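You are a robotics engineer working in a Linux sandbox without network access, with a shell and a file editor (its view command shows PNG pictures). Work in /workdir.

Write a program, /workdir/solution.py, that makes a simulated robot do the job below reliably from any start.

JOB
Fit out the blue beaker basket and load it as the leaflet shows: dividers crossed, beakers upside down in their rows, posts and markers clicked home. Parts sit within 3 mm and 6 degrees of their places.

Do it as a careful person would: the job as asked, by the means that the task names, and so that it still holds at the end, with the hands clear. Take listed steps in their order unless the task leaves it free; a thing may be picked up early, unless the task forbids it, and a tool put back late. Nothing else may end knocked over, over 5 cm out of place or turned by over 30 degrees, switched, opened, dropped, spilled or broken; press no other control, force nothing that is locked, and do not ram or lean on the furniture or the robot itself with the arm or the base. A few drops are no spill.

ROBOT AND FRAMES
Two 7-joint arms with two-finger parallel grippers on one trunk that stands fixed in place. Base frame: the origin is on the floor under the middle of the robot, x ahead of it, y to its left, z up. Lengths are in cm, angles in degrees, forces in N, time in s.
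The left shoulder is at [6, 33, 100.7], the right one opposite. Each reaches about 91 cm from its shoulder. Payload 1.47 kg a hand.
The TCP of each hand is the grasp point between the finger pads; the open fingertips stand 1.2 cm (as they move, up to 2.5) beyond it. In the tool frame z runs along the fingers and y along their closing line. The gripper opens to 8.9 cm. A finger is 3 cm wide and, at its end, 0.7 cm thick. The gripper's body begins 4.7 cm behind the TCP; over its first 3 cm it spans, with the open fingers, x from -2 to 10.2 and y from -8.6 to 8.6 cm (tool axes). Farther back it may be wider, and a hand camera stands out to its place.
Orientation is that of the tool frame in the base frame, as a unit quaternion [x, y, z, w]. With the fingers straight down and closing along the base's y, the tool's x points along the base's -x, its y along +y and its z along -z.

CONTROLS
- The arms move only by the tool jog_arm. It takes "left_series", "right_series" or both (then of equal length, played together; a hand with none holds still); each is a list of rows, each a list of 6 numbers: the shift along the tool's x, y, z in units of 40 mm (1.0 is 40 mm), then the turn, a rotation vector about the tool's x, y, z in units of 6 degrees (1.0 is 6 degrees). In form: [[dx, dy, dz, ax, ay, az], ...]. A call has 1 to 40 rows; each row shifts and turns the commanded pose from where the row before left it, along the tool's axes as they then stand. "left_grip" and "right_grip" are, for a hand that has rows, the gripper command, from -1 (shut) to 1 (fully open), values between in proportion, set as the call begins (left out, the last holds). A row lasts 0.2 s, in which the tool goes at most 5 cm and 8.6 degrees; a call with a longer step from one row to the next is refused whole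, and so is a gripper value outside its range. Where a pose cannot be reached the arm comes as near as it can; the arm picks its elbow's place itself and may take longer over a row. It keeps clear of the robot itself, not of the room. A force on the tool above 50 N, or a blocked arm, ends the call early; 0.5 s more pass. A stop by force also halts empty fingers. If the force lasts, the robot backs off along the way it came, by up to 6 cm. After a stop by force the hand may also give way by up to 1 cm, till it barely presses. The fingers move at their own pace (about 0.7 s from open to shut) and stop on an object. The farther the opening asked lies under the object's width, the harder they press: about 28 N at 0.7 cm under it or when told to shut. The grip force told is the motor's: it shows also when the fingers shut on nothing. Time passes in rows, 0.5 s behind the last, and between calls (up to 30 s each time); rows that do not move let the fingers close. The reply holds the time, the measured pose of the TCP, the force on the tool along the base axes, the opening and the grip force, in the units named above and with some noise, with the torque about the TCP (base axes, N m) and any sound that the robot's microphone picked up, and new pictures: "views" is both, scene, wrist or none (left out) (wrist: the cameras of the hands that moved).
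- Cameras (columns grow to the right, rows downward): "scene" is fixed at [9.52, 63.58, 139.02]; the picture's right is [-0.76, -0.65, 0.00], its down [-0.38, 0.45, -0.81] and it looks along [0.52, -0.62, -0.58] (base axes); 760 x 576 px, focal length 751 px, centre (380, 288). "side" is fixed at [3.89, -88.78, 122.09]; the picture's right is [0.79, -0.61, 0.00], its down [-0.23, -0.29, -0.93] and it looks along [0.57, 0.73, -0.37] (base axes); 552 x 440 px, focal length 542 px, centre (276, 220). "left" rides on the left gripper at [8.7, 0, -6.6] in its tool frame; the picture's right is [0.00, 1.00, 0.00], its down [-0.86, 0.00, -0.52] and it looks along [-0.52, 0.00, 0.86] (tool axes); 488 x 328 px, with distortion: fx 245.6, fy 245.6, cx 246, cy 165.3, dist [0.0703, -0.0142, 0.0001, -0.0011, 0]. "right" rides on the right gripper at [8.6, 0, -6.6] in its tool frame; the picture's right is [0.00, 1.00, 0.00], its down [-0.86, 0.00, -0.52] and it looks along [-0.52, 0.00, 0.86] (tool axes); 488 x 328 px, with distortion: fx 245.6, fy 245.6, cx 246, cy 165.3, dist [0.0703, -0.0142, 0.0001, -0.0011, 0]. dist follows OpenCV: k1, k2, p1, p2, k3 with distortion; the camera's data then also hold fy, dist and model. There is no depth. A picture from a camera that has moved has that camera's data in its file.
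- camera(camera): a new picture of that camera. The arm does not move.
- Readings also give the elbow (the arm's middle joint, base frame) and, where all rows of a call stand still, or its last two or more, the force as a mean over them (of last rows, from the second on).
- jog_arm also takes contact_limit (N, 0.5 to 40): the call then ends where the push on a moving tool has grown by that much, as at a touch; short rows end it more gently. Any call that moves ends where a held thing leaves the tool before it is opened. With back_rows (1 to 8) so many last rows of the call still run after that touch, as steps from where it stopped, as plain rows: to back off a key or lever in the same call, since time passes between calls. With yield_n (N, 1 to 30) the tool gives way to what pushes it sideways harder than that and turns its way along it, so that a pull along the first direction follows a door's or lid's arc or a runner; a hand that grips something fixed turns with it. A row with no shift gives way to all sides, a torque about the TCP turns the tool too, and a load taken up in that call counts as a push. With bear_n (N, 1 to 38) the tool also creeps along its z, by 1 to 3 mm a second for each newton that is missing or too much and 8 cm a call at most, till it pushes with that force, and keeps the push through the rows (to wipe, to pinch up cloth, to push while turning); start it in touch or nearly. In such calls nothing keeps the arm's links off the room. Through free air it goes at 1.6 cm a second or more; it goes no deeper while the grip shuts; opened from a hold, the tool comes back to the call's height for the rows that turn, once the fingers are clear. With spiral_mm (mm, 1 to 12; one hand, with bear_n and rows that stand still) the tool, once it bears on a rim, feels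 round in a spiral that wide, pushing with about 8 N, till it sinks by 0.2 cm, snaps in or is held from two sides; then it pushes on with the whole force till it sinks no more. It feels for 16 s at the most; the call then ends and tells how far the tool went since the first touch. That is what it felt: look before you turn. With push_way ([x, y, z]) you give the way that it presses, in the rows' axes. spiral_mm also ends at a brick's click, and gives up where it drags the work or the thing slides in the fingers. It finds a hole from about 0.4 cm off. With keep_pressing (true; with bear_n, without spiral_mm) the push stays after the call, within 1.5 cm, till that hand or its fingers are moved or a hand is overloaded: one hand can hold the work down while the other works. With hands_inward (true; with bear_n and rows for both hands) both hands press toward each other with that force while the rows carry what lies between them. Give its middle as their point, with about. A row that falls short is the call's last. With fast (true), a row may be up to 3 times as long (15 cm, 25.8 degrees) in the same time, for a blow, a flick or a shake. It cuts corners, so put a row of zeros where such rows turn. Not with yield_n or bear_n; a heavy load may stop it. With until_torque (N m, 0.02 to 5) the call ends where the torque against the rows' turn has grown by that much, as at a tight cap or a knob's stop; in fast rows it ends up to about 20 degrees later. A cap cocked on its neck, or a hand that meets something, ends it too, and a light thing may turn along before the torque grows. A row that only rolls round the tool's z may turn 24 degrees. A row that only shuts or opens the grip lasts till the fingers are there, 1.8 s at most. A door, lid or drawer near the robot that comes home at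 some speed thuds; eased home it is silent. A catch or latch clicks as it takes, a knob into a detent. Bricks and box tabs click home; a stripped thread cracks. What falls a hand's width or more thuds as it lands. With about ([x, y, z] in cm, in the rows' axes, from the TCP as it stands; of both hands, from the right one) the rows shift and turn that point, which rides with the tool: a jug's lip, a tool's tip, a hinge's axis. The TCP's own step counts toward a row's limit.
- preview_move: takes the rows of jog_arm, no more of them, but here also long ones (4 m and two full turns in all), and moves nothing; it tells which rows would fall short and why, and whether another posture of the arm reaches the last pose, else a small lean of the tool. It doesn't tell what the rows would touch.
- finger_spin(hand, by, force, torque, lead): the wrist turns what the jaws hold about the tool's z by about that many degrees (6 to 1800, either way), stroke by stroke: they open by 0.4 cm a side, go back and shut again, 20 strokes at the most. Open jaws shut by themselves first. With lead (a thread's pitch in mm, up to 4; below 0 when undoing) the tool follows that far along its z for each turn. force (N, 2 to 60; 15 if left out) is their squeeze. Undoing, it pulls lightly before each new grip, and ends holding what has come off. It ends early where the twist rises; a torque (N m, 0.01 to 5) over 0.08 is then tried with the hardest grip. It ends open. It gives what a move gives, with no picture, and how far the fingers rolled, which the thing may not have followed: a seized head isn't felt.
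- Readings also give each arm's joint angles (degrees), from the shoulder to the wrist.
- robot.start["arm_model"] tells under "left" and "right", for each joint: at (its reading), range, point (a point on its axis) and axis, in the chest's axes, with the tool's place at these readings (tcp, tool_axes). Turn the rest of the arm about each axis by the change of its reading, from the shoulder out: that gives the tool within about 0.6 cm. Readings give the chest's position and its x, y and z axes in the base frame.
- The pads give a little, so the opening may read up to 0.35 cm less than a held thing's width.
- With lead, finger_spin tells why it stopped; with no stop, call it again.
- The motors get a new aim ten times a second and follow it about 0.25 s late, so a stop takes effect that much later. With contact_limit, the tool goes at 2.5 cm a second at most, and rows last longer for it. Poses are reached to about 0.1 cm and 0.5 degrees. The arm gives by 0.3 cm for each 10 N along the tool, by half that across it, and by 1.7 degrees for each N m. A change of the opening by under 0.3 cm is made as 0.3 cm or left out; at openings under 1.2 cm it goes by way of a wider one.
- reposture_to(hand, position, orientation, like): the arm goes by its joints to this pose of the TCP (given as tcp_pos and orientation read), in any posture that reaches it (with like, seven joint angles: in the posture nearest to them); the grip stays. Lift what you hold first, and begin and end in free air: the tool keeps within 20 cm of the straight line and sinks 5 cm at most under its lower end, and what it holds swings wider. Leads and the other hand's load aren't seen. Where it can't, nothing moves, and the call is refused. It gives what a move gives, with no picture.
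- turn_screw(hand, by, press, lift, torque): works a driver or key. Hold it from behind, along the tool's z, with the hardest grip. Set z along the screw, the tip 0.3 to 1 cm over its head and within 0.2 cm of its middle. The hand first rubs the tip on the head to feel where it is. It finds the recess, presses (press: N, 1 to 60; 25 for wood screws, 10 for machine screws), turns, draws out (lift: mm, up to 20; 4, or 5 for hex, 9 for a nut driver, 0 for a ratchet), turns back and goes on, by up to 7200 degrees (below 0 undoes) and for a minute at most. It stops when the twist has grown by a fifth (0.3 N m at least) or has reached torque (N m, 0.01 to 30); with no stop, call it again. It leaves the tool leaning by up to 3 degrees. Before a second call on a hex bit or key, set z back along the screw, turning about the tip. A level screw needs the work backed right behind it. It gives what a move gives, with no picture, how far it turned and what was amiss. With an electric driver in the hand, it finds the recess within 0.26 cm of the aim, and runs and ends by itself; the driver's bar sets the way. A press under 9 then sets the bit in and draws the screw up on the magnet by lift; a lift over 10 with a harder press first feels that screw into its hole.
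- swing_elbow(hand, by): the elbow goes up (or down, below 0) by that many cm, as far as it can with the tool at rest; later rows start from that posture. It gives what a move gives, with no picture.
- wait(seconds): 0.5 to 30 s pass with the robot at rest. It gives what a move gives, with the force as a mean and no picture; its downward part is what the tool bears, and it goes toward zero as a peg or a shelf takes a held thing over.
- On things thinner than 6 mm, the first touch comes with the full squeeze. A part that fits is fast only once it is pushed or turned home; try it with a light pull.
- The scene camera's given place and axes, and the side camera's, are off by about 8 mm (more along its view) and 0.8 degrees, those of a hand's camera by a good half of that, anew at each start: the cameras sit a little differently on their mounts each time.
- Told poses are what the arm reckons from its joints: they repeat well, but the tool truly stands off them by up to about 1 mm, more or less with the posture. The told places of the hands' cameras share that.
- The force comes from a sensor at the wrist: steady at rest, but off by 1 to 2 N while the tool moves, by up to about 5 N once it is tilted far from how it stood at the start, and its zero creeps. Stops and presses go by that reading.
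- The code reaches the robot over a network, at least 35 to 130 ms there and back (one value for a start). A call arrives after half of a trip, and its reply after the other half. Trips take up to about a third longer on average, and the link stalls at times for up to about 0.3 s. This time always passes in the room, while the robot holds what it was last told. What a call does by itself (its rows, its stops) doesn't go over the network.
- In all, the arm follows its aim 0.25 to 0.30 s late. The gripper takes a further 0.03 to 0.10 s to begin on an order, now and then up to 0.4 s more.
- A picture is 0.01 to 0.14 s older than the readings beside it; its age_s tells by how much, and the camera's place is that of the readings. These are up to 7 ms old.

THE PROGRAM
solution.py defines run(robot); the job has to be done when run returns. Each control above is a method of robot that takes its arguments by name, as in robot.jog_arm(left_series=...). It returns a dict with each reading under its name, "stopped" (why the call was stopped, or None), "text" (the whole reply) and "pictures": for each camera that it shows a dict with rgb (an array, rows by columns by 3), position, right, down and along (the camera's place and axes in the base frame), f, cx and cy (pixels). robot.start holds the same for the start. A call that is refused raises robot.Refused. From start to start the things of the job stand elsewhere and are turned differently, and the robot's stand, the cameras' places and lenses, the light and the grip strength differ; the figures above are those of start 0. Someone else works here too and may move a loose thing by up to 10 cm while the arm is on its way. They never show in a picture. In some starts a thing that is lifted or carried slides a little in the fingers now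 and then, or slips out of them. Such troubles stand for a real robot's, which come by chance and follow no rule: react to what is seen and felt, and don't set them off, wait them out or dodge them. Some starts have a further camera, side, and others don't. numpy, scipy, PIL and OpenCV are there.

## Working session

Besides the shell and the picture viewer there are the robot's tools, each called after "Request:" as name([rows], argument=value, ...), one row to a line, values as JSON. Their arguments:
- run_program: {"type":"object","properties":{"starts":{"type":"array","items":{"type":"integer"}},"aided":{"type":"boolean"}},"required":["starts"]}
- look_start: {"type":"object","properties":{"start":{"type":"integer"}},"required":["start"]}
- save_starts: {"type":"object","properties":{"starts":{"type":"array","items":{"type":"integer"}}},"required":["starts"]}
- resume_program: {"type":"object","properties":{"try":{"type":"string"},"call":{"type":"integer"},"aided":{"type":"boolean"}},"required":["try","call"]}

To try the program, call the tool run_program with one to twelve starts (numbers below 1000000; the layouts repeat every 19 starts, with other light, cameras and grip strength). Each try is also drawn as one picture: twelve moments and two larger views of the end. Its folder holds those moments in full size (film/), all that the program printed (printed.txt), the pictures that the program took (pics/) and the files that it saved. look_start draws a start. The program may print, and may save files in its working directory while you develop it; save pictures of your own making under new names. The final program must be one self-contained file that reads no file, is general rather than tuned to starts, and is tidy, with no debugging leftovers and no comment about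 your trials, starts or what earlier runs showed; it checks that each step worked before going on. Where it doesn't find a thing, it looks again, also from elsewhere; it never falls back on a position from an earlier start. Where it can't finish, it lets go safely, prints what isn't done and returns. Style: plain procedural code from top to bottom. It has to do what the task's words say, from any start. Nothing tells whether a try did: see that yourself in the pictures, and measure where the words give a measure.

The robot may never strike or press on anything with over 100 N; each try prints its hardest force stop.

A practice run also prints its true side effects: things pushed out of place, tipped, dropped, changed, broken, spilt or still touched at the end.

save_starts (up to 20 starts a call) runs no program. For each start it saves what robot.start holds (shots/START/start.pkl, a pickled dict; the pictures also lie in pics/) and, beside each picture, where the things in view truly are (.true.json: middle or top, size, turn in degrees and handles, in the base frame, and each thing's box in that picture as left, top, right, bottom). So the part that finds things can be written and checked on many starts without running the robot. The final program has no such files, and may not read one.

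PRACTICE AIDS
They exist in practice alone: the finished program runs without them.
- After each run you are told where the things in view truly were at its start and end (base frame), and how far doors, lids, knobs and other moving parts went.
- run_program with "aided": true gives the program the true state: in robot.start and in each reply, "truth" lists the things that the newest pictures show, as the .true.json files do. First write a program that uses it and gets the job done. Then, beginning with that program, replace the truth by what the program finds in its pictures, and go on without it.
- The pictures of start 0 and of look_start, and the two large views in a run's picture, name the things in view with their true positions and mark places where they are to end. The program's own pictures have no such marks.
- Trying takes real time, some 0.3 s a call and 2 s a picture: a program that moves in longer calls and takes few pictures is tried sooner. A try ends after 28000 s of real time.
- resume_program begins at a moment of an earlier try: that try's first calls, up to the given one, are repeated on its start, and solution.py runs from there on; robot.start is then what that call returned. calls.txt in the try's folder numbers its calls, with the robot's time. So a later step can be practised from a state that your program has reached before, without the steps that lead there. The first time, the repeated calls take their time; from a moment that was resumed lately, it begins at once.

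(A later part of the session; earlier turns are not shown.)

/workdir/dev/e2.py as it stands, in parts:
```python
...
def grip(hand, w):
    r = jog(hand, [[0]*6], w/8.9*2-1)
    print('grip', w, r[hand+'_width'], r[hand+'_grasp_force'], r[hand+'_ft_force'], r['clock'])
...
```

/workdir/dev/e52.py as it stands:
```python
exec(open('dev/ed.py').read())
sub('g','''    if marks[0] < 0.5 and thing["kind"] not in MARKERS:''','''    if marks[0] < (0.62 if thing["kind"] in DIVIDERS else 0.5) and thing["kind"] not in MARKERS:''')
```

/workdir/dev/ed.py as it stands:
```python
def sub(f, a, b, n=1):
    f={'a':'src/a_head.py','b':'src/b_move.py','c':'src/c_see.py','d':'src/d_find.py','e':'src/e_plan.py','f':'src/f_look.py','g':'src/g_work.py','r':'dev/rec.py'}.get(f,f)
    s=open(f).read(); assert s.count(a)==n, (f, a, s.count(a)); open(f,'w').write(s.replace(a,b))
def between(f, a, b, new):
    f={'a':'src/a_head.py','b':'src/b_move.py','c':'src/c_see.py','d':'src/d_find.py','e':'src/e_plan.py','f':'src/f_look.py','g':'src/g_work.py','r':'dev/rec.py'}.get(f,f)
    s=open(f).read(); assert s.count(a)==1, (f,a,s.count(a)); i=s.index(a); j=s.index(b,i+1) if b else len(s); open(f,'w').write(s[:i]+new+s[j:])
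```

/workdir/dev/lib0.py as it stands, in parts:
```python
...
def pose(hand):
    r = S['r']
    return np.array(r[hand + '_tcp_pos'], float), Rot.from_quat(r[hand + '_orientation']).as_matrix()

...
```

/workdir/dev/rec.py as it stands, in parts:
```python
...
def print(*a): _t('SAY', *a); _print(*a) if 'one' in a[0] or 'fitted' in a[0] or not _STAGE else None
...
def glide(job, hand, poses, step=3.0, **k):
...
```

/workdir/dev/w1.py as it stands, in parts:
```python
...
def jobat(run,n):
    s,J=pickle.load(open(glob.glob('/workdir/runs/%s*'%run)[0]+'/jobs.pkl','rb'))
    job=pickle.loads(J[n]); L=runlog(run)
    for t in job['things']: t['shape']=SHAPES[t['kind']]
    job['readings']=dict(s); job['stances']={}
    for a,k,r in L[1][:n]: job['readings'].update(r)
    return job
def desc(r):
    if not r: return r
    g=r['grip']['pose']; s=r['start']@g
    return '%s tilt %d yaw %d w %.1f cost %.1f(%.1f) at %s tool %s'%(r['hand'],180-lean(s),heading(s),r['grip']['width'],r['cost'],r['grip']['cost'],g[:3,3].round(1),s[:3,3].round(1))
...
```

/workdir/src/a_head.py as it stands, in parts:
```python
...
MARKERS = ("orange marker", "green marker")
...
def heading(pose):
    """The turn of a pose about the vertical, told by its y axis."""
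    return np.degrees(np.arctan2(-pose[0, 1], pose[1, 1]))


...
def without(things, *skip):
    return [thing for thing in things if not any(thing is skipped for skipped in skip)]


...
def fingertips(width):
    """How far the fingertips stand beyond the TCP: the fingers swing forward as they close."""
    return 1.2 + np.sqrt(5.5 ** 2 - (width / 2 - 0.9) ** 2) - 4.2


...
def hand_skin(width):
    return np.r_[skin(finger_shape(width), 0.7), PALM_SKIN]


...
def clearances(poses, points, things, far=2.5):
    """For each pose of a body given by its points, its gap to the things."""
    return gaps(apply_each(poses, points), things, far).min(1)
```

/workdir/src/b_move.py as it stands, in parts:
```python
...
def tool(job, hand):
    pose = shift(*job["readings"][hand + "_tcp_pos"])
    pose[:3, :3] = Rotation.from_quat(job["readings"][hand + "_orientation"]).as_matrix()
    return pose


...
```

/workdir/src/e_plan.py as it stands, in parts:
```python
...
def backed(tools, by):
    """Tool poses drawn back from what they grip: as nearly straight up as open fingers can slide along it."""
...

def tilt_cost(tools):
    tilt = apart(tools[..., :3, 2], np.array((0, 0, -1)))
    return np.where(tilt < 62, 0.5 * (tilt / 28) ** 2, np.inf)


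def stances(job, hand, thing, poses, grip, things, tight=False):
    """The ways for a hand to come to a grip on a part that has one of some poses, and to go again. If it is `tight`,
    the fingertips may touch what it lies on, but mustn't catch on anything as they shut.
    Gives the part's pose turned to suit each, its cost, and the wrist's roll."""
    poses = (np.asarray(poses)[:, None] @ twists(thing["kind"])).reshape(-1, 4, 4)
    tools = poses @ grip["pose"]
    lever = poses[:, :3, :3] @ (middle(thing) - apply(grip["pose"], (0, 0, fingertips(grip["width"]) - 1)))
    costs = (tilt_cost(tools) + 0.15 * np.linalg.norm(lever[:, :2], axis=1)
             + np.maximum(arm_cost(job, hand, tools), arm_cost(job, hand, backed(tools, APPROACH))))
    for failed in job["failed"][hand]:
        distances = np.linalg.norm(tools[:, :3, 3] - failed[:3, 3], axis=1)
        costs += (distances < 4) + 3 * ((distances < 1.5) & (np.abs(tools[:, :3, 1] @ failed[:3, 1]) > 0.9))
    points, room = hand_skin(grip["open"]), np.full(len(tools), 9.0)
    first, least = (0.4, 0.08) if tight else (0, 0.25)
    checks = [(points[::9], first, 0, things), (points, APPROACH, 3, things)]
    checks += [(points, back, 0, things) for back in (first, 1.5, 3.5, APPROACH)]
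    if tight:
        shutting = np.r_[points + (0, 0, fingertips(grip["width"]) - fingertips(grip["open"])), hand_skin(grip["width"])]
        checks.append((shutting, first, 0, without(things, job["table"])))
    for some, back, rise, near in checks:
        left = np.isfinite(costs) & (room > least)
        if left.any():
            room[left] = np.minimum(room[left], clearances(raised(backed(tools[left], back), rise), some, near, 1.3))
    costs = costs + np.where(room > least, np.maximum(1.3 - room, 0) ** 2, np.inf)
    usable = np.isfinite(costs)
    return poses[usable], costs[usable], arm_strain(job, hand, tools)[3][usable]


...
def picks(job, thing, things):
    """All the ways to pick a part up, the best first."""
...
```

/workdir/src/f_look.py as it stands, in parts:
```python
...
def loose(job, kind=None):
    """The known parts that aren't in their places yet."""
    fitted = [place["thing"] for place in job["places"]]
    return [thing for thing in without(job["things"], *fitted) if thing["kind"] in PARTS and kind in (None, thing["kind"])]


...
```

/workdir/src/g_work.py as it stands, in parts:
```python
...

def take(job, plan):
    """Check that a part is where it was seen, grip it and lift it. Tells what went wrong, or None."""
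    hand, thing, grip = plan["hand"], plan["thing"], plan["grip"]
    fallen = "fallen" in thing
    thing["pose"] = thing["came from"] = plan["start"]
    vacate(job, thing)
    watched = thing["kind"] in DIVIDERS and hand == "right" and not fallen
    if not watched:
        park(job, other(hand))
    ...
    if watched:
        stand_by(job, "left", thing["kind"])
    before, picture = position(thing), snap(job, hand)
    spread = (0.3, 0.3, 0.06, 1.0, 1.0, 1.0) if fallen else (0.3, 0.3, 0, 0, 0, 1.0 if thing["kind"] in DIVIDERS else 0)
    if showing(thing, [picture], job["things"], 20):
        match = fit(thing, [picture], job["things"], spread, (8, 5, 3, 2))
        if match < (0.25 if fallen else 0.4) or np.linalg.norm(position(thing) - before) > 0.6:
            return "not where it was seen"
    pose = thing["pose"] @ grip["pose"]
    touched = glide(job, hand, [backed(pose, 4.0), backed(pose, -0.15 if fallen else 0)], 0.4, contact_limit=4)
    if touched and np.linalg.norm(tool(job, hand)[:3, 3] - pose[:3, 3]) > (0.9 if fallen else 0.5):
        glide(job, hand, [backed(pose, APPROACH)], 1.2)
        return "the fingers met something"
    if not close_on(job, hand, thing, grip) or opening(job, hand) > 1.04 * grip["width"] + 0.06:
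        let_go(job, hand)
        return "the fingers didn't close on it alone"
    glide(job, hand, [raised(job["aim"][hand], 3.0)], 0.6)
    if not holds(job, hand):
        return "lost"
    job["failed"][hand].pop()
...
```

```bash
cd /workdir && cat > dev/e53.py <<'E'
exec(open('dev/ed.py').read())
sub('e','''def tilt_cost(tools):''','''def shutting(grip):
    """The hand's points as it begins and ends shutting, the fingers at their final length in both."""
    return hand_skin(grip["open"]) + (0, 0, fingertips(grip["width"]) - fingertips(grip["open"])), hand_skin(grip["width"])


def tilt_cost(tools):''')
sub('e','''    if tight:
        shutting = np.r_[points + (0, 0, fingertips(grip["width"]) - fingertips(grip["open"])), hand_skin(grip["width"])]
        checks.append((shutting, first, 0, without(things, job["table"])))
''','''    checks += [(some, first, 0, without(things, job["table"])) for some in shutting(grip) if tight]
''')
sub('g','''def take(job, plan):''','''def deepest(job, thing, grip):
    """The tool's pose for a grip on a fallen part: a little deeper, or else short of an edge that the fingers would clamp too."""
    tools = [backed(thing["pose"] @ grip["pose"], back) for back in np.arange(-0.15, 0.5, 0.05)]
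    wide, shut = (clearances(tools, points, without(job["things"], thing)) for points in shutting(grip))
    return next(itertools.compress(tools, shut > np.minimum(wide - 0.05, 0.08)), tools[-1])


def take(job, plan):''')
sub('g','''    pose = thing["pose"] @ grip["pose"]
    touched = glide(job, hand, [backed(pose, 4.0), backed(pose, -0.15 if fallen else 0)], 0.4, contact_limit=4)
    if touched and np.linalg.norm(tool(job, hand)[:3, 3] - pose[:3, 3]) > (0.9 if fallen else 0.5):
''','''    pose = deepest(job, thing, grip) if fallen else thing["pose"] @ grip["pose"]
    touched = glide(job, hand, [backed(pose, 4.0), pose], 0.4, contact_limit=4)
    if touched and np.linalg.norm(tool(job, hand)[:3, 3] - pose[:3, 3]) > (1.0 if fallen else 0.5):
''')
E
python dev/e53.py; cat > dev/w4.py <<'E'
exec(open('dev/w1.py').read().split("if __name__")[0])
for r,n in (('020_start109',638),('020_start109',180),('020_start110',383),('020_start105',239),('020_start107',101),('020_start106',158)):
    job=jobat(r,n); t=[t for t in loose(job) if 'fallen' in t and t['kind'] not in MARKERS][0]
    for p in picks(job,t,job['things'])[:3]:
        q={**t,'pose':p['start']}; job2={**job,'things':without(job['things'],t)}
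        print(r,n,desc(p),'back %.2f'%(deepest(job2,q,p['grip'])[2,3]-(q['pose']@p['grip']['pose'])[2,3]))
job=jobat('020_start109',638); print([(t['kind'],t['pose'][:3,3].round(1),round(heading(t['pose']),1)) for t in job['things'] if t['kind'] in ('tray','holder','table')])
E
python dev/w4.py; grep "WORK post" runs/020_start104/trace.txt runs/020_start108/trace.txt | head -8
```

```text
020_start109 638 right tilt 16 yaw -79 w 5.2 cost 4.0(2.6) at [-3.5 -0.8  3. ] tool [ 44.3 -23.   77.1] back -0.14
020_start109 638 left tilt 16 yaw 100 w 5.2 cost 4.0(2.6) at [3.5 0.8 3. ] tool [ 44.3 -23.   77.1] back -0.14
020_start109 638 right tilt 16 yaw 100 w 5.2 cost 4.0(2.6) at [3.5 0.8 3. ] tool [ 44.3 -23.   77.1] back -0.14
020_start109 180 right tilt 14 yaw -76 w 5.2 cost 4.9(2.6) at [-7.  -0.8  3. ] tool [ 43.4 -19.6  76.8] back -0.15
020_start109 180 left tilt 14 yaw 103 w 5.2 cost 4.9(2.6) at [7.  0.8 3. ] tool [ 43.4 -19.6  76.8] back -0.15
020_start109 180 right tilt 14 yaw 103 w 5.2 cost 4.9(2.6) at [7.  0.8 3. ] tool [ 43.4 -19.6  76.8] back -0.15
020_start110 383 left tilt 4 yaw -149 w 1.9 cost 0.5(0.3) at [1.4 0.  4.1] tool [40.3 46.4 77.6] back -0.15
020_start110 383 left tilt 4 yaw -149 w 1.9 cost 0.8(0.0) at [1.4 0.  5.8] tool [41.7 47.2 77.1] back -0.15
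020_start110 383 left tilt 18 yaw -152 w 1.9 cost 0.9(0.3) at [1.4 0.  4.5] tool [40.8 46.4 77.6] back -0.15
020_start105 239 left tilt 0 yaw -78 w 5.4 cost 0.9(0.8) at [-0.   0.9  2.7] tool [ 46.  -20.7  77.5] back -0.15
020_start105 239 left tilt 0 yaw 101 w 5.4 cost 0.9(0.8) at [-0.  -0.9  2.7] tool [ 46.  -20.7  77.5] back -0.15
020_start105 239 left tilt 0 yaw -78 w 5.4 cost 1.3(1.3) at [-0.   1.7  2.7] tool [ 46.  -20.7  78.3] back -0.15
020_start107 101 right tilt 23 yaw -79 w 5.4 cost 3.8(1.3) at [-7.6 -1.6  2.7] tool [ 59.  -22.5  76.3] back -0.15
020_start107 101 left tilt 23 yaw -79 w 5.4 cost 3.8(1.3) at [-7.6 -1.6  2.7] tool [ 59.  -22.5  76.3] back -0.15
020_start107 101 right tilt 23 yaw 100 w 5.4 cost 3.8(1.3) at [7.6 1.6 2.7] tool [ 59.  -22.5  76.3] back -0.15
020_start106 158 right tilt 6 yaw -104 w 5.2 cost 4.0(2.2) at [-10.    0.    2.7] tool [ 63.1 -22.9  77. ] back -0.15
020_start106 158 right tilt 6 yaw 75 w 5.2 cost 4.0(2.2) at [10.  -0.   2.7] tool [ 63.1 -22.9  77. ] back -0.15
020_start106 158 right tilt 34 yaw -103 w 5.4 cost 4.2(0.8) at [-9.7  0.8  2.7] tool [ 63.3 -23.3  77.7] back -0.13
[('table', array([35.3, 44. , 74. ]), np.float64(-0.1)), ('tray', array([61.8, 29.3, 74.4]), np.float64(-1.0)), ('holder', array([42.7, 33.2, 74.6]), np.float64(0.2))]
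runs/020_start104/trace.txt:[419 700s] WORK post 1
runs/020_start104/trace.txt:[460 770s] WORK post 1
runs/020_start104/trace.txt:[519 890s] WORK post 2
runs/020_start104/trace.txt:[560 959s] WORK post 1
runs/020_start104/trace.txt:[606 1042s] WORK post 2
runs/020_start104/trace.txt:[634 1083s] WORK post 1
runs/020_start108/trace.txt:[540 951s] WORK post 1
runs/020_start108/trace.txt:[577 1027s] WORK post 2
```

```bash
cd /workdir && ls && ls dev old && wc -l src/*.py && cat dev/mk.sh && cat src/a_head.py src/b_move.py
```

```text
dev
old
pics
runs
shots
solution.py
src
start0
v
dev:
cal003.pkl
cal1.py
cal2.py
cal2_start1.pkl
cal2_start10.pkl
cal2_start11.pkl
cal2_start12.pkl
cal2_start13.pkl
cal2_start16.pkl
cal2_start17.pkl
cal2_start18.pkl
cal2_start5.pkl
cal2_start6.pkl
cal_start1.pkl
cal_start10.pkl
cal_start11.pkl
cal_start12.pkl
cal_start13.pkl
cal_start16.pkl
cal_start17.pkl
cal_start18.pkl
cal_start5.pkl
cal_start6.pkl
calls.py
cams003.pkl
col1.py
cr.py
dry.py
e1.py
e2.py
e3.py
e4.py
e50.py
e51.py
e52.py
e53.py
ed.py
ends.py
fk.py
geo.py
jl.py
lg.py
lib0.py
m1.py
meas.py
mk.sh
ml.py
mock.py
mont.py
off.py
off2.py
ov.py
p1.py
p2.py
p3.py
post.py
rec.py
res.sh
sn.py
stop.py
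t1.py
t10.py
t11.py
t12.py
t2.py
t3.py
t4.py
t5.py
t6.py
t7.py
t8.py
t9.py
things_start1.pkl
things_start10.pkl
things_start11.pkl
things_start12.pkl
things_start13.pkl
things_start16.pkl
things_start17.pkl
things_start18.pkl
things_start5.pkl
things_start6.pkl
tq.sh
tr.sh
u1.py
u10.py
u11.py
u12.py
u13.py
u14.py
u15.py
u16.py
u17.py
u18.py
u19.py
u2.py
u20.py
u21.py
u22.py
u23.py
u24.py
u25.py
u26.py
u27.py
u28.py
u29.py
u3.py
u30.py
u4.py
u5.py
u6.py
u7.py
u8.py
u9.py
w1.py
w2.py
w3.py
w4.py
x_flat.py

old:
src_014
src_016
src_018
src_020
src_v1
   309 src/a_head.py
   267 src/b_move.py
   253 src/c_see.py
   282 src/d_find.py
   272 src/e_plan.py
   233 src/f_look.py
   473 src/g_work.py
  2089 total
#!/bin/bash
# mk.sh [stage dict] [most dict] [seed] [limit] [resume (run, call)]
cd /workdir; cat src/*.py dev/rec.py > solution.py
echo "_STAGE = ${1:-dict()}; _MOST = ${2:-dict()}; _SEED = ${3:-0}; _LIMIT = ${4:-2300}; _RESUME = ${5:-None}" >> solution.py
python -c "import ast;ast.parse(open('solution.py').read())" && python -m pyflakes solution.py 2>/dev/null; wc -l solution.py
"""Fit out the blue beaker basket and load it as its leaflet shows.

Every thing is modelled as a few convex solids. The same solids serve to find a thing (their outline is
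fitted to the edges in the hand cameras' pictures) and to keep the hands clear of it. Lengths are in cm,
angles in degrees, and a pose is a 4 x 4 matrix in the robot's base frame.
"""
import functools
import itertools

import cv2
import numpy as np
from scipy.optimize import least_squares
from scipy.spatial import ConvexHull
from scipy.spatial.transform import Rotation

HANDS = ("left", "right")
BEAKERS = ("red beaker", "white beaker", "steel beaker")
DIVIDERS = ("white divider", "yellow divider")
MARKERS = ("orange marker", "green marker")
PARTS = BEAKERS + ("post",) + DIVIDERS[::-1] + MARKERS

# The basket's frame: origin on the table under the middle of the floor grid, studs toward -x.
FLOOR, WALL_TOP, WALL_IN, WALL_OUT = 0.5, 4.52, 12.13, 12.49
GROOVE, CELL, SOCKET, POST_FOOT = 4.0, 8.05, 13.15, 2.0
STUD_X, STUD_Y, TAB_TOP, STUD_TOP = -13.95, 7.0, 3.0, 4.07

HEIGHT = {"red beaker": 9.5, "white beaker": 8.5, "steel beaker": 7.6, "white divider": 5.4,
          "yellow divider": 5.4, "post": 9.0, "orange marker": 2.2, "green marker": 2.2}
TALLEST = 11.5
GRID_BARS = 24
TABLE_DEPTH, TABLE_LENGTH = 44.0, 102.0

# The arm: from the TCP to the wrist's cross link, that link, and from there to the shoulder when stretched.
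HAND_LENGTH, WRIST_LINK, STRETCH = 24.7, 7.6, 64.8
FULL_OPEN = 8.9
MOST_TRIES = 8
NO_WAY, ASKEW = "no clear way within reach", "askew in the fingers"


# ---------------------------------------------------------------- poses

def shift(x=0.0, y=0.0, z=0.0):
    pose = np.eye(4)
    pose[:3, 3] = x, y, z
    return pose


def turn(axis, degrees):
    pose = np.eye(4)
    pose[:3, :3] = Rotation.from_euler(axis, degrees, degrees=True).as_matrix()
    return pose


def nudge(steps):
    """The pose for a shift and a rotation vector, given as six numbers; or many such poses."""
    flat = np.array(steps, float).reshape(-1, 6)
    poses = np.tile(np.eye(4), (len(flat), 1, 1))
    poses[:, :3, :3] = Rotation.from_rotvec(flat[:, 3:], degrees=True).as_matrix()
    poses[:, :3, 3] = flat[:, :3]
    return poses.reshape(np.shape(steps)[:-1] + (4, 4))


def as_step(pose):
    return np.r_[pose[:3, 3], Rotation.from_matrix(pose[:3, :3]).as_rotvec(degrees=True)]


def inverse(pose):
    return np.linalg.inv(pose)


def apply(pose, points):
    return np.asarray(points) @ pose[:3, :3].T + pose[:3, 3]


def apply_each(poses, points):
    poses = np.asarray(poses)
    return points @ poses[:, :3, :3].transpose(0, 2, 1) + poses[:, None, :3, 3]


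def raised(pose, by):
    return shift(z=by) @ pose


def unit(vectors):
    return vectors / (np.linalg.norm(vectors, axis=-1, keepdims=True) + 1e-12)


def heading(pose):
    """The turn of a pose about the vertical, told by its y axis."""
    return np.degrees(np.arctan2(-pose[0, 1], pose[1, 1]))


def lean(pose):
    return np.degrees(np.arccos(np.clip(pose[2, 2], -1, 1)))


def apart(first, second):
    """The angle between some directions and others."""
    return np.degrees(np.arccos(np.clip(np.sum(first * second, -1), -1, 1)))


def pointing(yaw, pitch):
    """Fingers down, closing along y; pitched so that the tips lead and the camera trails; then yawed."""
    return turn("z", yaw) @ turn("y", 180 - pitch)


# ---------------------------------------------------------------- shapes

def solid(corners, spacing=0.4):
    """A convex solid: its face planes, and samples along its edges with the normals of the two faces."""
    corners = np.asarray(corners, float)
    hull = ConvexHull(corners)
    samples = []
    for face, (triangle, neighbours) in enumerate(zip(hull.simplices, hull.neighbors)):
        for k, other in enumerate(neighbours):
            first, second = hull.equations[face, :3], hull.equations[other, :3]
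            if other > face and first @ second < 0.99999:
                a, b = corners[np.delete(triangle, k)]
                length = np.linalg.norm(b - a)
                count = max(1, round(np.linalg.norm((b - a) / spacing)))
                samples += [(a + (i + 0.5) / count * (b - a), (b - a) / length, first, second) for i in range(count)]
    return {"planes": np.unique(hull.equations.round(5), axis=0), "edges": np.array(samples),
            "triangles": corners[hull.simplices], "low": corners.min(0), "high": corners.max(0)}


def box(xs, ys, zs, spacing=0.4):
    return solid(list(itertools.product(xs, ys, zs)), spacing)


def revolved(profile, x=0.0, y=0.0, sides=40, spacing=0.3):
    angles = np.arange(sides) * 2 * np.pi / sides
    return solid([(x + r * np.cos(a), y + r * np.sin(a), z) for r, z in profile for a in angles], spacing)


def basket_shape():
    parts = []
    for bar in np.arange(-11, 12, 2):
        across, along = (bar - 0.3, bar + 0.3), (-12, 12)
        parts += [box(across, along, (0.08, FLOOR), 2 / 3), box(along, across, (0.08, FLOOR), 2 / 3)]
    for side in (-1, 1):
        across, along = (side * WALL_IN, side * WALL_OUT), (-WALL_OUT, WALL_OUT)
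        parts += [box(across, along, (0.1, WALL_TOP)), box(along, across, (0.1, WALL_TOP)),
                  box((-14.97, -WALL_OUT), (side * STUD_Y - 1.1, side * STUD_Y + 1.1), (2.35, TAB_TOP), 0.3),
                  revolved([(0.35, TAB_TOP), (0.35, STUD_TOP)], STUD_X, side * STUD_Y, 8)]
        parts += [revolved([(1.2, 0.1), (1.2, WALL_TOP)], side * SOCKET, y, 24)
                  for y in (-SOCKET, SOCKET)]
    return parts


def divider_shape(slots_up):
    outline = [(12.03, 0), (12.03, 5.0), (11.63, 5.4)]
    return [solid([(side * x, y, z if slots_up else 5.4 - z) for x, z in outline
                   for side in (-1, 1) for y in (-0.15, 0.15)], np.array([0.6, 1.0, 0.15]))]


def prism(section, ys, spacing):
    return solid([(x, y, z) for x, z in section for y in ys], spacing)


# The table's origin is its front left corner, the leaflet's the lower left corner of its page. That of the rack,
# the tray and the holder lies amid the feet of the parts that wait on them. The wall includes its fittings and,
# left of the table, a door's handle.
LEAFLET_PAGE = [prism(((0, 0), (14.4, 26.7), (14.5, 26.7), (0.1, 0)), (0, -42.4), 1.0)]
SHAPES = {
    "basket": basket_shape(),
    "white divider": divider_shape(True),
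    "yellow divider": divider_shape(False),
    "post": [revolved([(0.93, 2.5), (0.93, 8.9), (0.84, 9.0)], sides=24, spacing=0.2),
             revolved([(0.5, 0), (0.67, 0.2), (0.67, 2.5)], sides=24, spacing=0.2)],
    "table": [box((0, TABLE_DEPTH), (-TABLE_LENGTH, 0), (-2.0, 0), 1.5)],
    "wall": [box((TABLE_DEPTH - out, 99), ys, zs, 99) for out, ys, zs in
             ((0.5, (-200, 100), (-99, 36)), (2.5, (-200, 100), (36, 99)), (6, (8, 100), (-99, 99)))],
    "leaflet": [prism(((-0.5, 0), (13.7, 27), (15.6, 27), (1.2, 0)), (0.15, -42.8), 1.0),
                box((0, 18.5), (0, -42.4), (0, 0.2), 1.0)],
    "rack": [box((-7.5, 7.5), (-10, 10), (-0.6, -0.1))]
    + [box((x - 0.55, x + 0.55), (y - 0.6, y + 0.6), (0, 2.0)) for x in (-6, -2, 2, 6) for y in (-8.5, 8.5)],
    "tray": [box((-13.3, 13.3), (-12.3, 12.3), (-0.4, -0.1))]
    + [box((12.9 * side, 13.4 * side), (-12.3, 12.3), (-0.4, 0.8)) for side in (-1, 1)]
    + [box((-13.3, 13.3), (11.9 * side, 12.4 * side), (-0.4, 0.8)) for side in (-1, 1)],
    "holder": [box((-3, 3), (-15.3, 8.7), (-0.6, -0.1))]
    + [revolved([(1.1, 0), (1.1, 1.8)], 0, y, 12) for y in (-6.3, -2.1, 2.1, 6.3)],
}
for name in BEAKERS:
    SHAPES[name] = [revolved([(3.12, 0), (2.305, HEIGHT[name] - 0.15), (2.18, HEIGHT[name])])]
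for name in MARKERS:
    SHAPES[name] = [revolved([(0.93, 0), (0.99, 0.08), (0.99, 2.02), (0.83, 2.2)], sides=24, spacing=0.15)]


def new_thing(kind, pose, shape=None):
    return {"kind": kind, "pose": pose, "shape": shape or SHAPES[kind]}


def without(things, *skip):
    return [thing for thing in things if not any(thing is skipped for skipped in skip)]


def family(kind):
    return kind.split()[-1]


def middle(thing):
    """The middle of a thing, in its own frame."""
    return (np.min([part["low"] for part in thing["shape"]], 0) + np.max([part["high"] for part in thing["shape"]], 0)) / 2


def position(thing):
    return apply(thing["pose"], middle(thing))


def upside_down(kind):
    return shift(z=HEIGHT[kind]) @ turn("x", 180)


def fingertips(width):
    """How far the fingertips stand beyond the TCP: the fingers swing forward as they close."""
    return 1.2 + np.sqrt(5.5 ** 2 - (width / 2 - 0.9) ** 2) - 4.2


@functools.cache
def finger_shape(width):
    tip, pad = fingertips(width), width / 2
    parts = []
    for side in (-1, 1):
        blade = [(1.25, 0, 0), (1.25, 0.7, 0), (1.5, 0, 0.3), (1.5, 0.7, 0.3), (1.5, 0, 4.0), (1.5, 1.1, 4.0)]
        knuckle = [(1.5, 0.2, 4.0), (1.5, 1.6, 3.9), (1.2, 3.1, 5.5), (1.2, 3.2, 6.7), (1.5, 0.5, 5.5)]
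        link = [(0.9, 3.2, 5.6), (0.9, 4.2, 7.0), (0.9, 4.0, 9.5), (0.9, 0.8, 7.0)]
        parts += [solid([(k * x, side * (pad + y), tip - z) for x, y, z in corners for k in (-1, 1)])
                  for corners in (blade, knuckle, link)]
    return parts


def palm_shape():
    """The gripper's body, the box on its back, the camera with its bracket, and the wrist."""
    body = [(k * x, side * y, z) for x, y, z in ((2.0, 3.5, -4.7), (3.4, 5.3, -9.0), (3.8, 4.2, -15.0))
            for k in (-1, 1) for side in (-1, 1)]
    mount = shift(8.7, 0, -6.6) @ turn("y", -31)
    camera = apply(mount, list(itertools.product((-1.5, 1.5), (-1.6, 1.6), (-2.2, 0.9))))
    bracket = [(x, y, z + k) for x, z in ((3.0, -11.5), (9.0, -7.8)) for y in (-0.6, 0.6) for k in (-0.6, 0.6)]
    return [solid(body), box((-6.3, -3.0), (-2.2, 2.2), (-12.5, -7.0)), solid(camera), solid(bracket),
            revolved([(4.6, -15.0), (4.6, -30.0)], sides=12)]


def body_points(thing, count):
    """Some points just under a thing's surface, in its own frame."""
    triangles = np.concatenate([part["triangles"] for part in thing["shape"]])
    chance = np.random.default_rng(0)
    area = np.linalg.norm(np.cross(triangles[:, 1] - triangles[:, 0], triangles[:, 2] - triangles[:, 0]), axis=1)
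    chosen = triangles[chance.choice(len(area), count, p=area / area.sum())]
    points = np.einsum("nk,nkj->nj", chance.dirichlet((1, 1, 1), count), chosen)
    return middle(thing) + 0.85 * (points - middle(thing))


def skin(parts, spacing=0.9):
    """Points spread over the surface of some solids, their corners and edges included."""
    points = []
    for a, b, c in np.concatenate([part["triangles"] for part in parts]):
        n = int(np.ceil(max(np.linalg.norm(a - b), np.linalg.norm(b - c), np.linalg.norm(c - a)) / spacing))
        points += [(i * a + j * b + (n - i - j) * c) / n for i in range(n + 1) for j in range(n + 1 - i)]
    points = np.r_[np.concatenate([part["triangles"].reshape(-1, 3) for part in parts]), points]
    return points[np.unique(np.round(points / (0.7 * spacing)), axis=0, return_index=True)[1]]


PALM = palm_shape()
PALM_SKIN = np.r_[skin(PALM[:4], 1.1), skin(PALM[4:], 2.0)]


@functools.cache
def hand_skin(width):
    return np.r_[skin(finger_shape(width), 0.7), PALM_SKIN]


@functools.cache
def part_skin(kind):
    return skin(SHAPES[kind], 0.6)


def hand_at(pose, width):
    return new_thing("hand", pose, finger_shape(round(width, 1)) + PALM)


def gaps(points, things, far=2.5):
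    """For each point, how far it is from the nearest of the things (at most `far`; below 0 inside one)."""
    flat = points.reshape(-1, 3)
    gap = np.full(len(flat), far)
    bounds = flat.min(0, initial=np.inf) - far, flat.max(0, initial=-np.inf) + far
    for thing in things:
        lows, highs = (np.array([part[end] for part in thing["shape"]]) for end in ("low", "high"))
        centre = apply(thing["pose"], (lows.min(0) + highs.max(0)) / 2)
        half = np.abs(thing["pose"][:3, :3]) @ (highs.max(0) - lows.min(0)) / 2
        if (centre + half < bounds[0]).any() or (centre - half > bounds[1]).any():
            continue
        near = np.flatnonzero(flat[:, 2] < centre[2] + half[2] + far)
        for axis in (0, 1):
            near = near[np.abs(flat[near, axis] - centre[axis]) < half[axis] + far]
        local = (flat[near] - thing["pose"][:3, 3]) @ thing["pose"][:3, :3]
        reached = (lows - far < local.max(0, initial=-np.inf)).all(1) & (highs + far > local.min(0, initial=np.inf)).all(1)
        for part in itertools.compress(thing["shape"], reached):
            close = np.flatnonzero(local[:, 2] < part["high"][2] + far)
            close = close[((local[close] > part["low"] - far) & (local[close] < part["high"] + far)).all(1)]
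            if len(close):
                distance = (local[close] @ part["planes"][:, :3].T + part["planes"][:, 3]).max(1)
                gap[near[close]] = np.minimum(gap[near[close]], distance)
    return gap.reshape(points.shape[:-1])


def clearances(poses, points, things, far=2.5):
    """For each pose of a body given by its points, its gap to the things."""
    return gaps(apply_each(poses, points), things, far).min(1)


# ---------------------------------------------------------------- moving the arms

def note(job, reply):
    """Keep a reply's readings and whatever was heard, and let held things follow the hands."""
    job["readings"].update(reply)
    job["heard"] += " " + str(reply.get("heard", ""))
    for hand, thing in job["held"].items():
        if thing is not None:
            thing["pose"] = tool(job, hand) @ thing["in hand"]
    return reply


def tool(job, hand):
    pose = shift(*job["readings"][hand + "_tcp_pos"])
    pose[:3, :3] = Rotation.from_quat(job["readings"][hand + "_orientation"]).as_matrix()
    return pose


def opening(job, hand):
    return job["readings"][hand + "_width"]


def force(job, hand):
    return np.array(job["readings"][hand + "_ft_force"])


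def rows_through(start, poses, step, angle):
    """Rows for jog_arm that lead straight from pose to pose."""
    rows = []
    for goal in poses:
        way = as_step(inverse(start) @ goal)
        count = max(1, int(np.ceil(max(np.linalg.norm(way[:3]) / step, np.linalg.norm(way[3:]) / angle))))
        for k in range(count):
            along = Rotation.from_rotvec(-way[3:] * k / count, degrees=True).apply(way[:3] / count)
            rows.append(np.r_[along / 4, way[3:] / count / 6].tolist())
        start = goal
    return rows


def jog(job, hand, rows, **options):
    return note(job, job["robot"].jog_arm(**{hand + "_series": rows}, **options))


def glide(job, hand, poses, step=3.0, **options):
    """Lead the tool through some poses. Tells why it stopped short, or None."""
    rows = rows_through(job["aim"][hand], poses, step, 7.0)
    stopped = None
    while rows and not stopped:
        reply = jog(job, hand, rows[:40], **options)
        stopped = reply["stopped"] or ("fell short" if "short" in reply["text"] else None)
        rows = rows[40:]
    job["aim"][hand] = poses[-1]
    miss = as_step(inverse(poses[-1]) @ tool(job, hand))
    off_aim = np.linalg.norm(miss[:3]) > 0.3 or np.linalg.norm(miss[3:]) > 1.2
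    if stopped or (off_aim and np.linalg.norm(force(job, hand)) < 4):
        job["aim"][hand] = tool(job, hand)
    return stopped


def set_fingers(job, hand, width):
    jog(job, hand, [[0.0] * 6], **{hand + "_grip": float(np.clip(2 * width / FULL_OPEN - 1, -1, 1))})
    return opening(job, hand)


def in_reach(job, hand, poses):
    """Whether the arm, from its present posture, can follow a path."""
    rows = rows_through(job["aim"][hand], poses, 60.0, 60.0)
    try:
        return "fall short" not in job["robot"].preview_move(**{hand + "_series": rows})["text"]
    except job["robot"].Refused:
        return False


def arm_strain(job, hand, poses):
    """For each pose: how much the arm could still stretch, how far it is from being folded up, the wrist's
    bearing from the shoulder, and the hand's roll from the stop where its camera faces the shoulder."""
    poses = np.asarray(poses)
    axis = poses[:, :3, 2]
    arm = poses[:, :3, 3] - HAND_LENGTH * axis - job["shoulder"][hand]
    along = (arm * axis).sum(1)
    across = np.linalg.norm(arm - along[:, None] * axis, axis=1)
    span = np.hypot(across - WRIST_LINK, along)
    bearing = np.degrees(np.arctan2(arm[:, 1], arm[:, 0]))
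    roll = (np.degrees(np.arctan2(-poses[:, 0, 1], poses[:, 1, 1])) - bearing) % 360
    return STRETCH - span, np.minimum(span - 15, np.hypot(arm[:, 0], arm[:, 1]) - 14), bearing, roll


def arm_cost(job, hand, poses):
    """A penalty for poses near the limits of the arm; infinite beyond them."""
    stretch, fold, _, roll = arm_strain(job, hand, poses)
    to_stop = np.minimum(roll, 360 - roll)
    to_other_arm = np.linalg.norm(np.asarray(poses)[:, :2, 3] - job["shoulder"][other(hand)][:2], axis=1)
    cost = (0.15 * np.maximum(3 - stretch, 0) ** 2 + 0.02 * np.maximum(8 - fold, 0) ** 2
            + 0.004 * np.maximum(25 - to_stop, 0) ** 2 + 0.05 * np.maximum(27 - to_other_arm, 0) ** 2)
    return np.where((stretch < 0.3) | (fold < 0) | (to_stop < 7), np.inf, cost)


def present_roll(job, hand):
    wrist = job["readings"][hand + "_joint angles"][6]
    guess = 180 + wrist if hand == "left" else 180 - wrist
    roll = arm_strain(job, hand, [job["aim"][hand]])[3][0]
    return roll + 360 * round((guess - roll) / 360)


def keep_over_table(job, hand, path):
    """Draw a path in from the table's front edge, so that what the hand carries would stay on it if it fell."""
    thing, inward = job["held"][hand], job["table"]["pose"][:3, 0]
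    insets = (apply_each(path @ thing["in hand"], middle(thing)[None])[:, 0] - job["table"]["pose"][:3, 3]) @ inward
    path[1:-1, :3, 3] += np.outer(np.maximum(min(3.6 + HEIGHT[thing["kind"]] / 2, insets[[0, -1]].max() + 3) - insets, 0), inward)[1:-1]


def keep_within_reach(job, hand, path):
    """Draw a path in toward the shoulder wherever the arm is too short for it."""
    stretch, _, bearing, _ = arm_strain(job, hand, path)
    path[:, :2, 3] -= np.where(stretch < 0.1, 0.6 - 1.3 * stretch, 0)[:, None] * np.c_[np.cos(np.radians(bearing)), np.sin(np.radians(bearing))]


def slope_is_clear(low, high, points, things):
    """Whether a body has room on the way between two poses, or at least as much as at the lower one."""
    if np.allclose(low[:2, 3], high[:2, 3]):
        return True
    room = clearances(nudge(np.outer(np.linspace(0, 1, 9), np.r_[high[:3, 3] - low[:3, 3], 0, 0, 0])) @ low, points, things)
    return room.min() > min(room[0] - 0.05, 1.0)


def routes(job, hand, start, goal, points, things, floor):
    """Ways up, across and down that keep the hand's points clear of the things, the lowest above `floor` and the
    straightest first. The hand rolls the way round that its wrist allows. Each is told by its poses across."""
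    _, _, bearing, roll = arm_strain(job, hand, [start, goal])
    spin = roll[1] - present_roll(job, hand) + bearing[1] - bearing[0]
    tilts = [turn("z", -heading(pose)) @ shift(*-pose[:3, 3]) @ pose for pose in (start, goal)]
    tilt = as_step(inverse(tilts[0]) @ tilts[1])
    distance = np.linalg.norm(goal[:2, 3] - start[:2, 3])
    count = int(max(distance / 16, abs(spin) / 50, np.linalg.norm(tilt) / 50)) + 1
    shares = np.linspace(0, 1, 9)
    timings = {0: shares, 2: 1 - (1 - shares) ** 2, 2.1: shares ** 2}
    bow = np.minimum(1, 4 * np.minimum(shares, 1 - shares))
    carrying = job["held"][hand] is not None
    choices = itertools.product(np.arange(0, 24, 1.0), (0, 5, -5, 10, 18), timings)
    for rise, back, timing in sorted(choices, key=lambda o: o[0] + (1.0 if carrying else 0.5) * abs(o[1]) + o[2]):
        ends = np.array([start[:3, 3], goal[:3, 3]])
        ends[:, 2] = np.maximum(ends[:, 2], floor + rise)
        across = nudge(np.outer(timings[timing], (0, 0, 0, 0, 0, spin))) @ turn("z", heading(start)) @ tilts[0]
        across = across @ nudge(np.outer(timings[timing], tilt))
        across[:, :3, 3] = ends[0] + shares[:, None] * (ends[1] - ends[0]) - np.outer(bow, (back, 0, 0))
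        if carrying and distance > 5:
            keep_over_table(job, hand, across)
        keep_within_reach(job, hand, across)
        legs = np.array([as_step(step) for step in inverse(across[:-1]) @ across[1:]])
        path = np.r_[(across[:-1, None] @ nudge(legs[:, None] * np.arange(count)[:, None] / count)).reshape(-1, 4, 4), across[-1:]]
        stretch, fold = arm_strain(job, hand, path)[:2]
        if min(stretch.min(), fold.min()) < min(0, stretch[0], fold[0]) or clearances(path, points[::12], things).min() < 0.2:
            continue
        room, along = clearances(path, points, things), np.linspace(0, 4, len(path))
        wanted = np.minimum(1.3, np.minimum(room[0] + along, room[-1] + along[::-1]) - 0.05)
        higher = clearances(raised(path[[0, -1]], 1.5), points, things)
        if (room < wanted).any() or (room[[0, -1]] <= np.clip(higher - 0.6, 0.2, 1.2)).any():
            continue
        if slope_is_clear(start, across[0], points, things) and slope_is_clear(goal, across[-1], points, things):
            plain = not back and not timing and distance < 5 and abs(spin) < 25 and np.linalg.norm(tilt) < 25
            yield list(across[::8 if plain else 1])


def load_points(job, hand):
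    """The hand's points, with those of what it holds."""
    points = hand_skin(round(opening(job, hand), 1))
    thing = job["held"][hand]
    if thing is not None:
        points = np.r_[points, apply(thing["in hand"], part_skin(thing["kind"]))]
    return points


def obstacles(job, hand):
    """What a hand has to keep clear of."""
    return without(job["things"], job["held"][hand]) + [hand_at(tool(job, other(hand)), opening(job, other(hand)))]


def way_out(job, hand, pose, points, things):
    """Where the hand is close to something, a pose with more room a short straight way off, best of all upward."""
    room = clearances([pose], points, things)[0]
    if room > 1.3:
        return pose
    ways = unit(np.array([(0, 0, 1)] + [(np.cos(a), np.sin(a), up) for up in (1, 0) for a in np.arange(12) * np.pi / 6]))
    poses = nudge(np.c_[ways, 0 * ways][:, None] * np.arange(1, 7)[:, None]) @ pose
    rooms = clearances(poses.reshape(-1, 4, 4), points, things, 1.5).reshape(len(ways), -1)
    usable = np.minimum.accumulate((rooms > room - 0.05) & (arm_strain(job, hand, poses.reshape(-1, 4, 4))[0].reshape(rooms.shape) > 0.2), 1)
    rooms = np.maximum.accumulate(np.where(usable, rooms, room), 1)
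    best = (rooms.sum(1) + ways[:, 2]).argmax()
    return poses[best, rooms[best].argmax()] if rooms[best].max() > room + 0.2 else pose


def follow(job, hand, legs):
    """Go along the legs of a way through free air. Tells what went wrong, or None."""
    for leg in legs:
        stopped = glide(job, hand, leg)
        if stopped or np.linalg.norm(force(job, hand)) > 15:
            return stopped or "the hand met something"
    return None


def travel(job, hand, goal):
    """Take the hand to a pose by a clear way: above everything if it is empty, and low if it carries something,
    except for a divider, which can slide far down in the fingers. Tells what went wrong, or None."""
    start, points, things = job["aim"][hand], load_points(job, hand), obstacles(job, hand)
    far = np.linalg.norm(goal[:3, 3] - start[:3, 3]) > 3
    first, last = (way_out(job, hand, pose, points, things) if far else pose for pose in (start, goal))
    floors = [min(first[2, 3], last[2, 3])]
    if job["held"][hand] is None:
        hanging = max(pose[2, 3] - apply(pose, points)[:, 2].min() for pose in (start, goal))
        floors.insert(0, max(floors[0], job["level"] + TALLEST + hanging))
    elif job["held"][hand]["kind"] in DIVIDERS:
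        floors.insert(0, max(first[2, 3], last[2, 3]))
    for floor in floors:
        for across in itertools.islice(routes(job, hand, first, last, points, things, floor), 0, 9, 3):
            if in_reach(job, hand, [first, *across, last, goal]):
                legs = zip(([first], across[:1], across[1:], [last], [goal]), (start, first, across[0], across[-1], last))
                return follow(job, hand, [leg for leg, before in legs if not np.allclose(leg[-1], before, atol=0.01)])
    return NO_WAY


def park_pose(job, hand, roll):
    side = 1 if hand == "left" else -1
    place = job["shoulder"][hand] + (27, 14 * side, 4)
    return shift(*place) @ pointing(np.degrees(np.arctan2(14 * side, 27)) + roll, 0)


def strayed(job, hand):
    """Whether an arm has left its plain posture, elbow up."""
    return abs(job["readings"][hand + "_joint angles"][2]) > 40


def park(job, hand, roll=None):
    """Draw a hand back to its own side. If its arm has strayed or is to have another roll, put that right."""
    present = float(np.clip(present_roll(job, hand), 35, 325))
    goal = park_pose(job, hand, present)
    stuck = np.linalg.norm(goal[:3, 3] - tool(job, hand)[:3, 3]) > 3 and travel(job, hand, goal)
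    if not stuck and (roll or strayed(job, hand)):
        roll = roll or present
        goal = park_pose(job, hand, roll)
        like = [-27, -35, 0, 135, 0, 80, roll - 180 if hand == "left" else 180 - roll]
        try:
            note(job, job["robot"].reposture_to(hand=hand, position=goal[:3, 3].tolist(), like=like,
                                                orientation=Rotation.from_matrix(goal[:3, :3]).as_quat().tolist()))
            job["aim"][hand] = tool(job, hand)
        except job["robot"].Refused:
            pass


def other(hand):
    return HANDS[1 - HANDS.index(hand)]


def go_and_face(job, hand, point, distance, yaw, pitch=0.0):
    """Aim the hand's camera at a point from about that direction. Tells whether it got there."""
    poses, costs = [], []
    for d_yaw, d_pitch, scale in itertools.product(range(-60, 61, 15), range(-20, 31, 10), (1.0, 0.85, 1.2)):
        pose = pointing(yaw + d_yaw, pitch + d_pitch)
        camera = pose @ job["mount"][hand]
        sight = camera[:3, 2] - 0.08 * camera[:3, 1]
        poses.append(shift(*(np.asarray(point) - scale * distance * sight - camera[:3, 3])) @ pose)
        costs.append((d_yaw / 30) ** 2 + (d_pitch / 15) ** 2 + 4 * abs(scale - 1))
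    costs = costs + arm_cost(job, hand, poses)
    order = [k for k in np.argsort(costs) if np.isfinite(costs[k])]
    points = load_points(job, hand)
    clear = (k for k in order if clearances([poses[k]], points, obstacles(job, hand))[0] > 2.0)
    return any(travel(job, hand, poses[k]) is None for k in itertools.islice(clear, 6))
```

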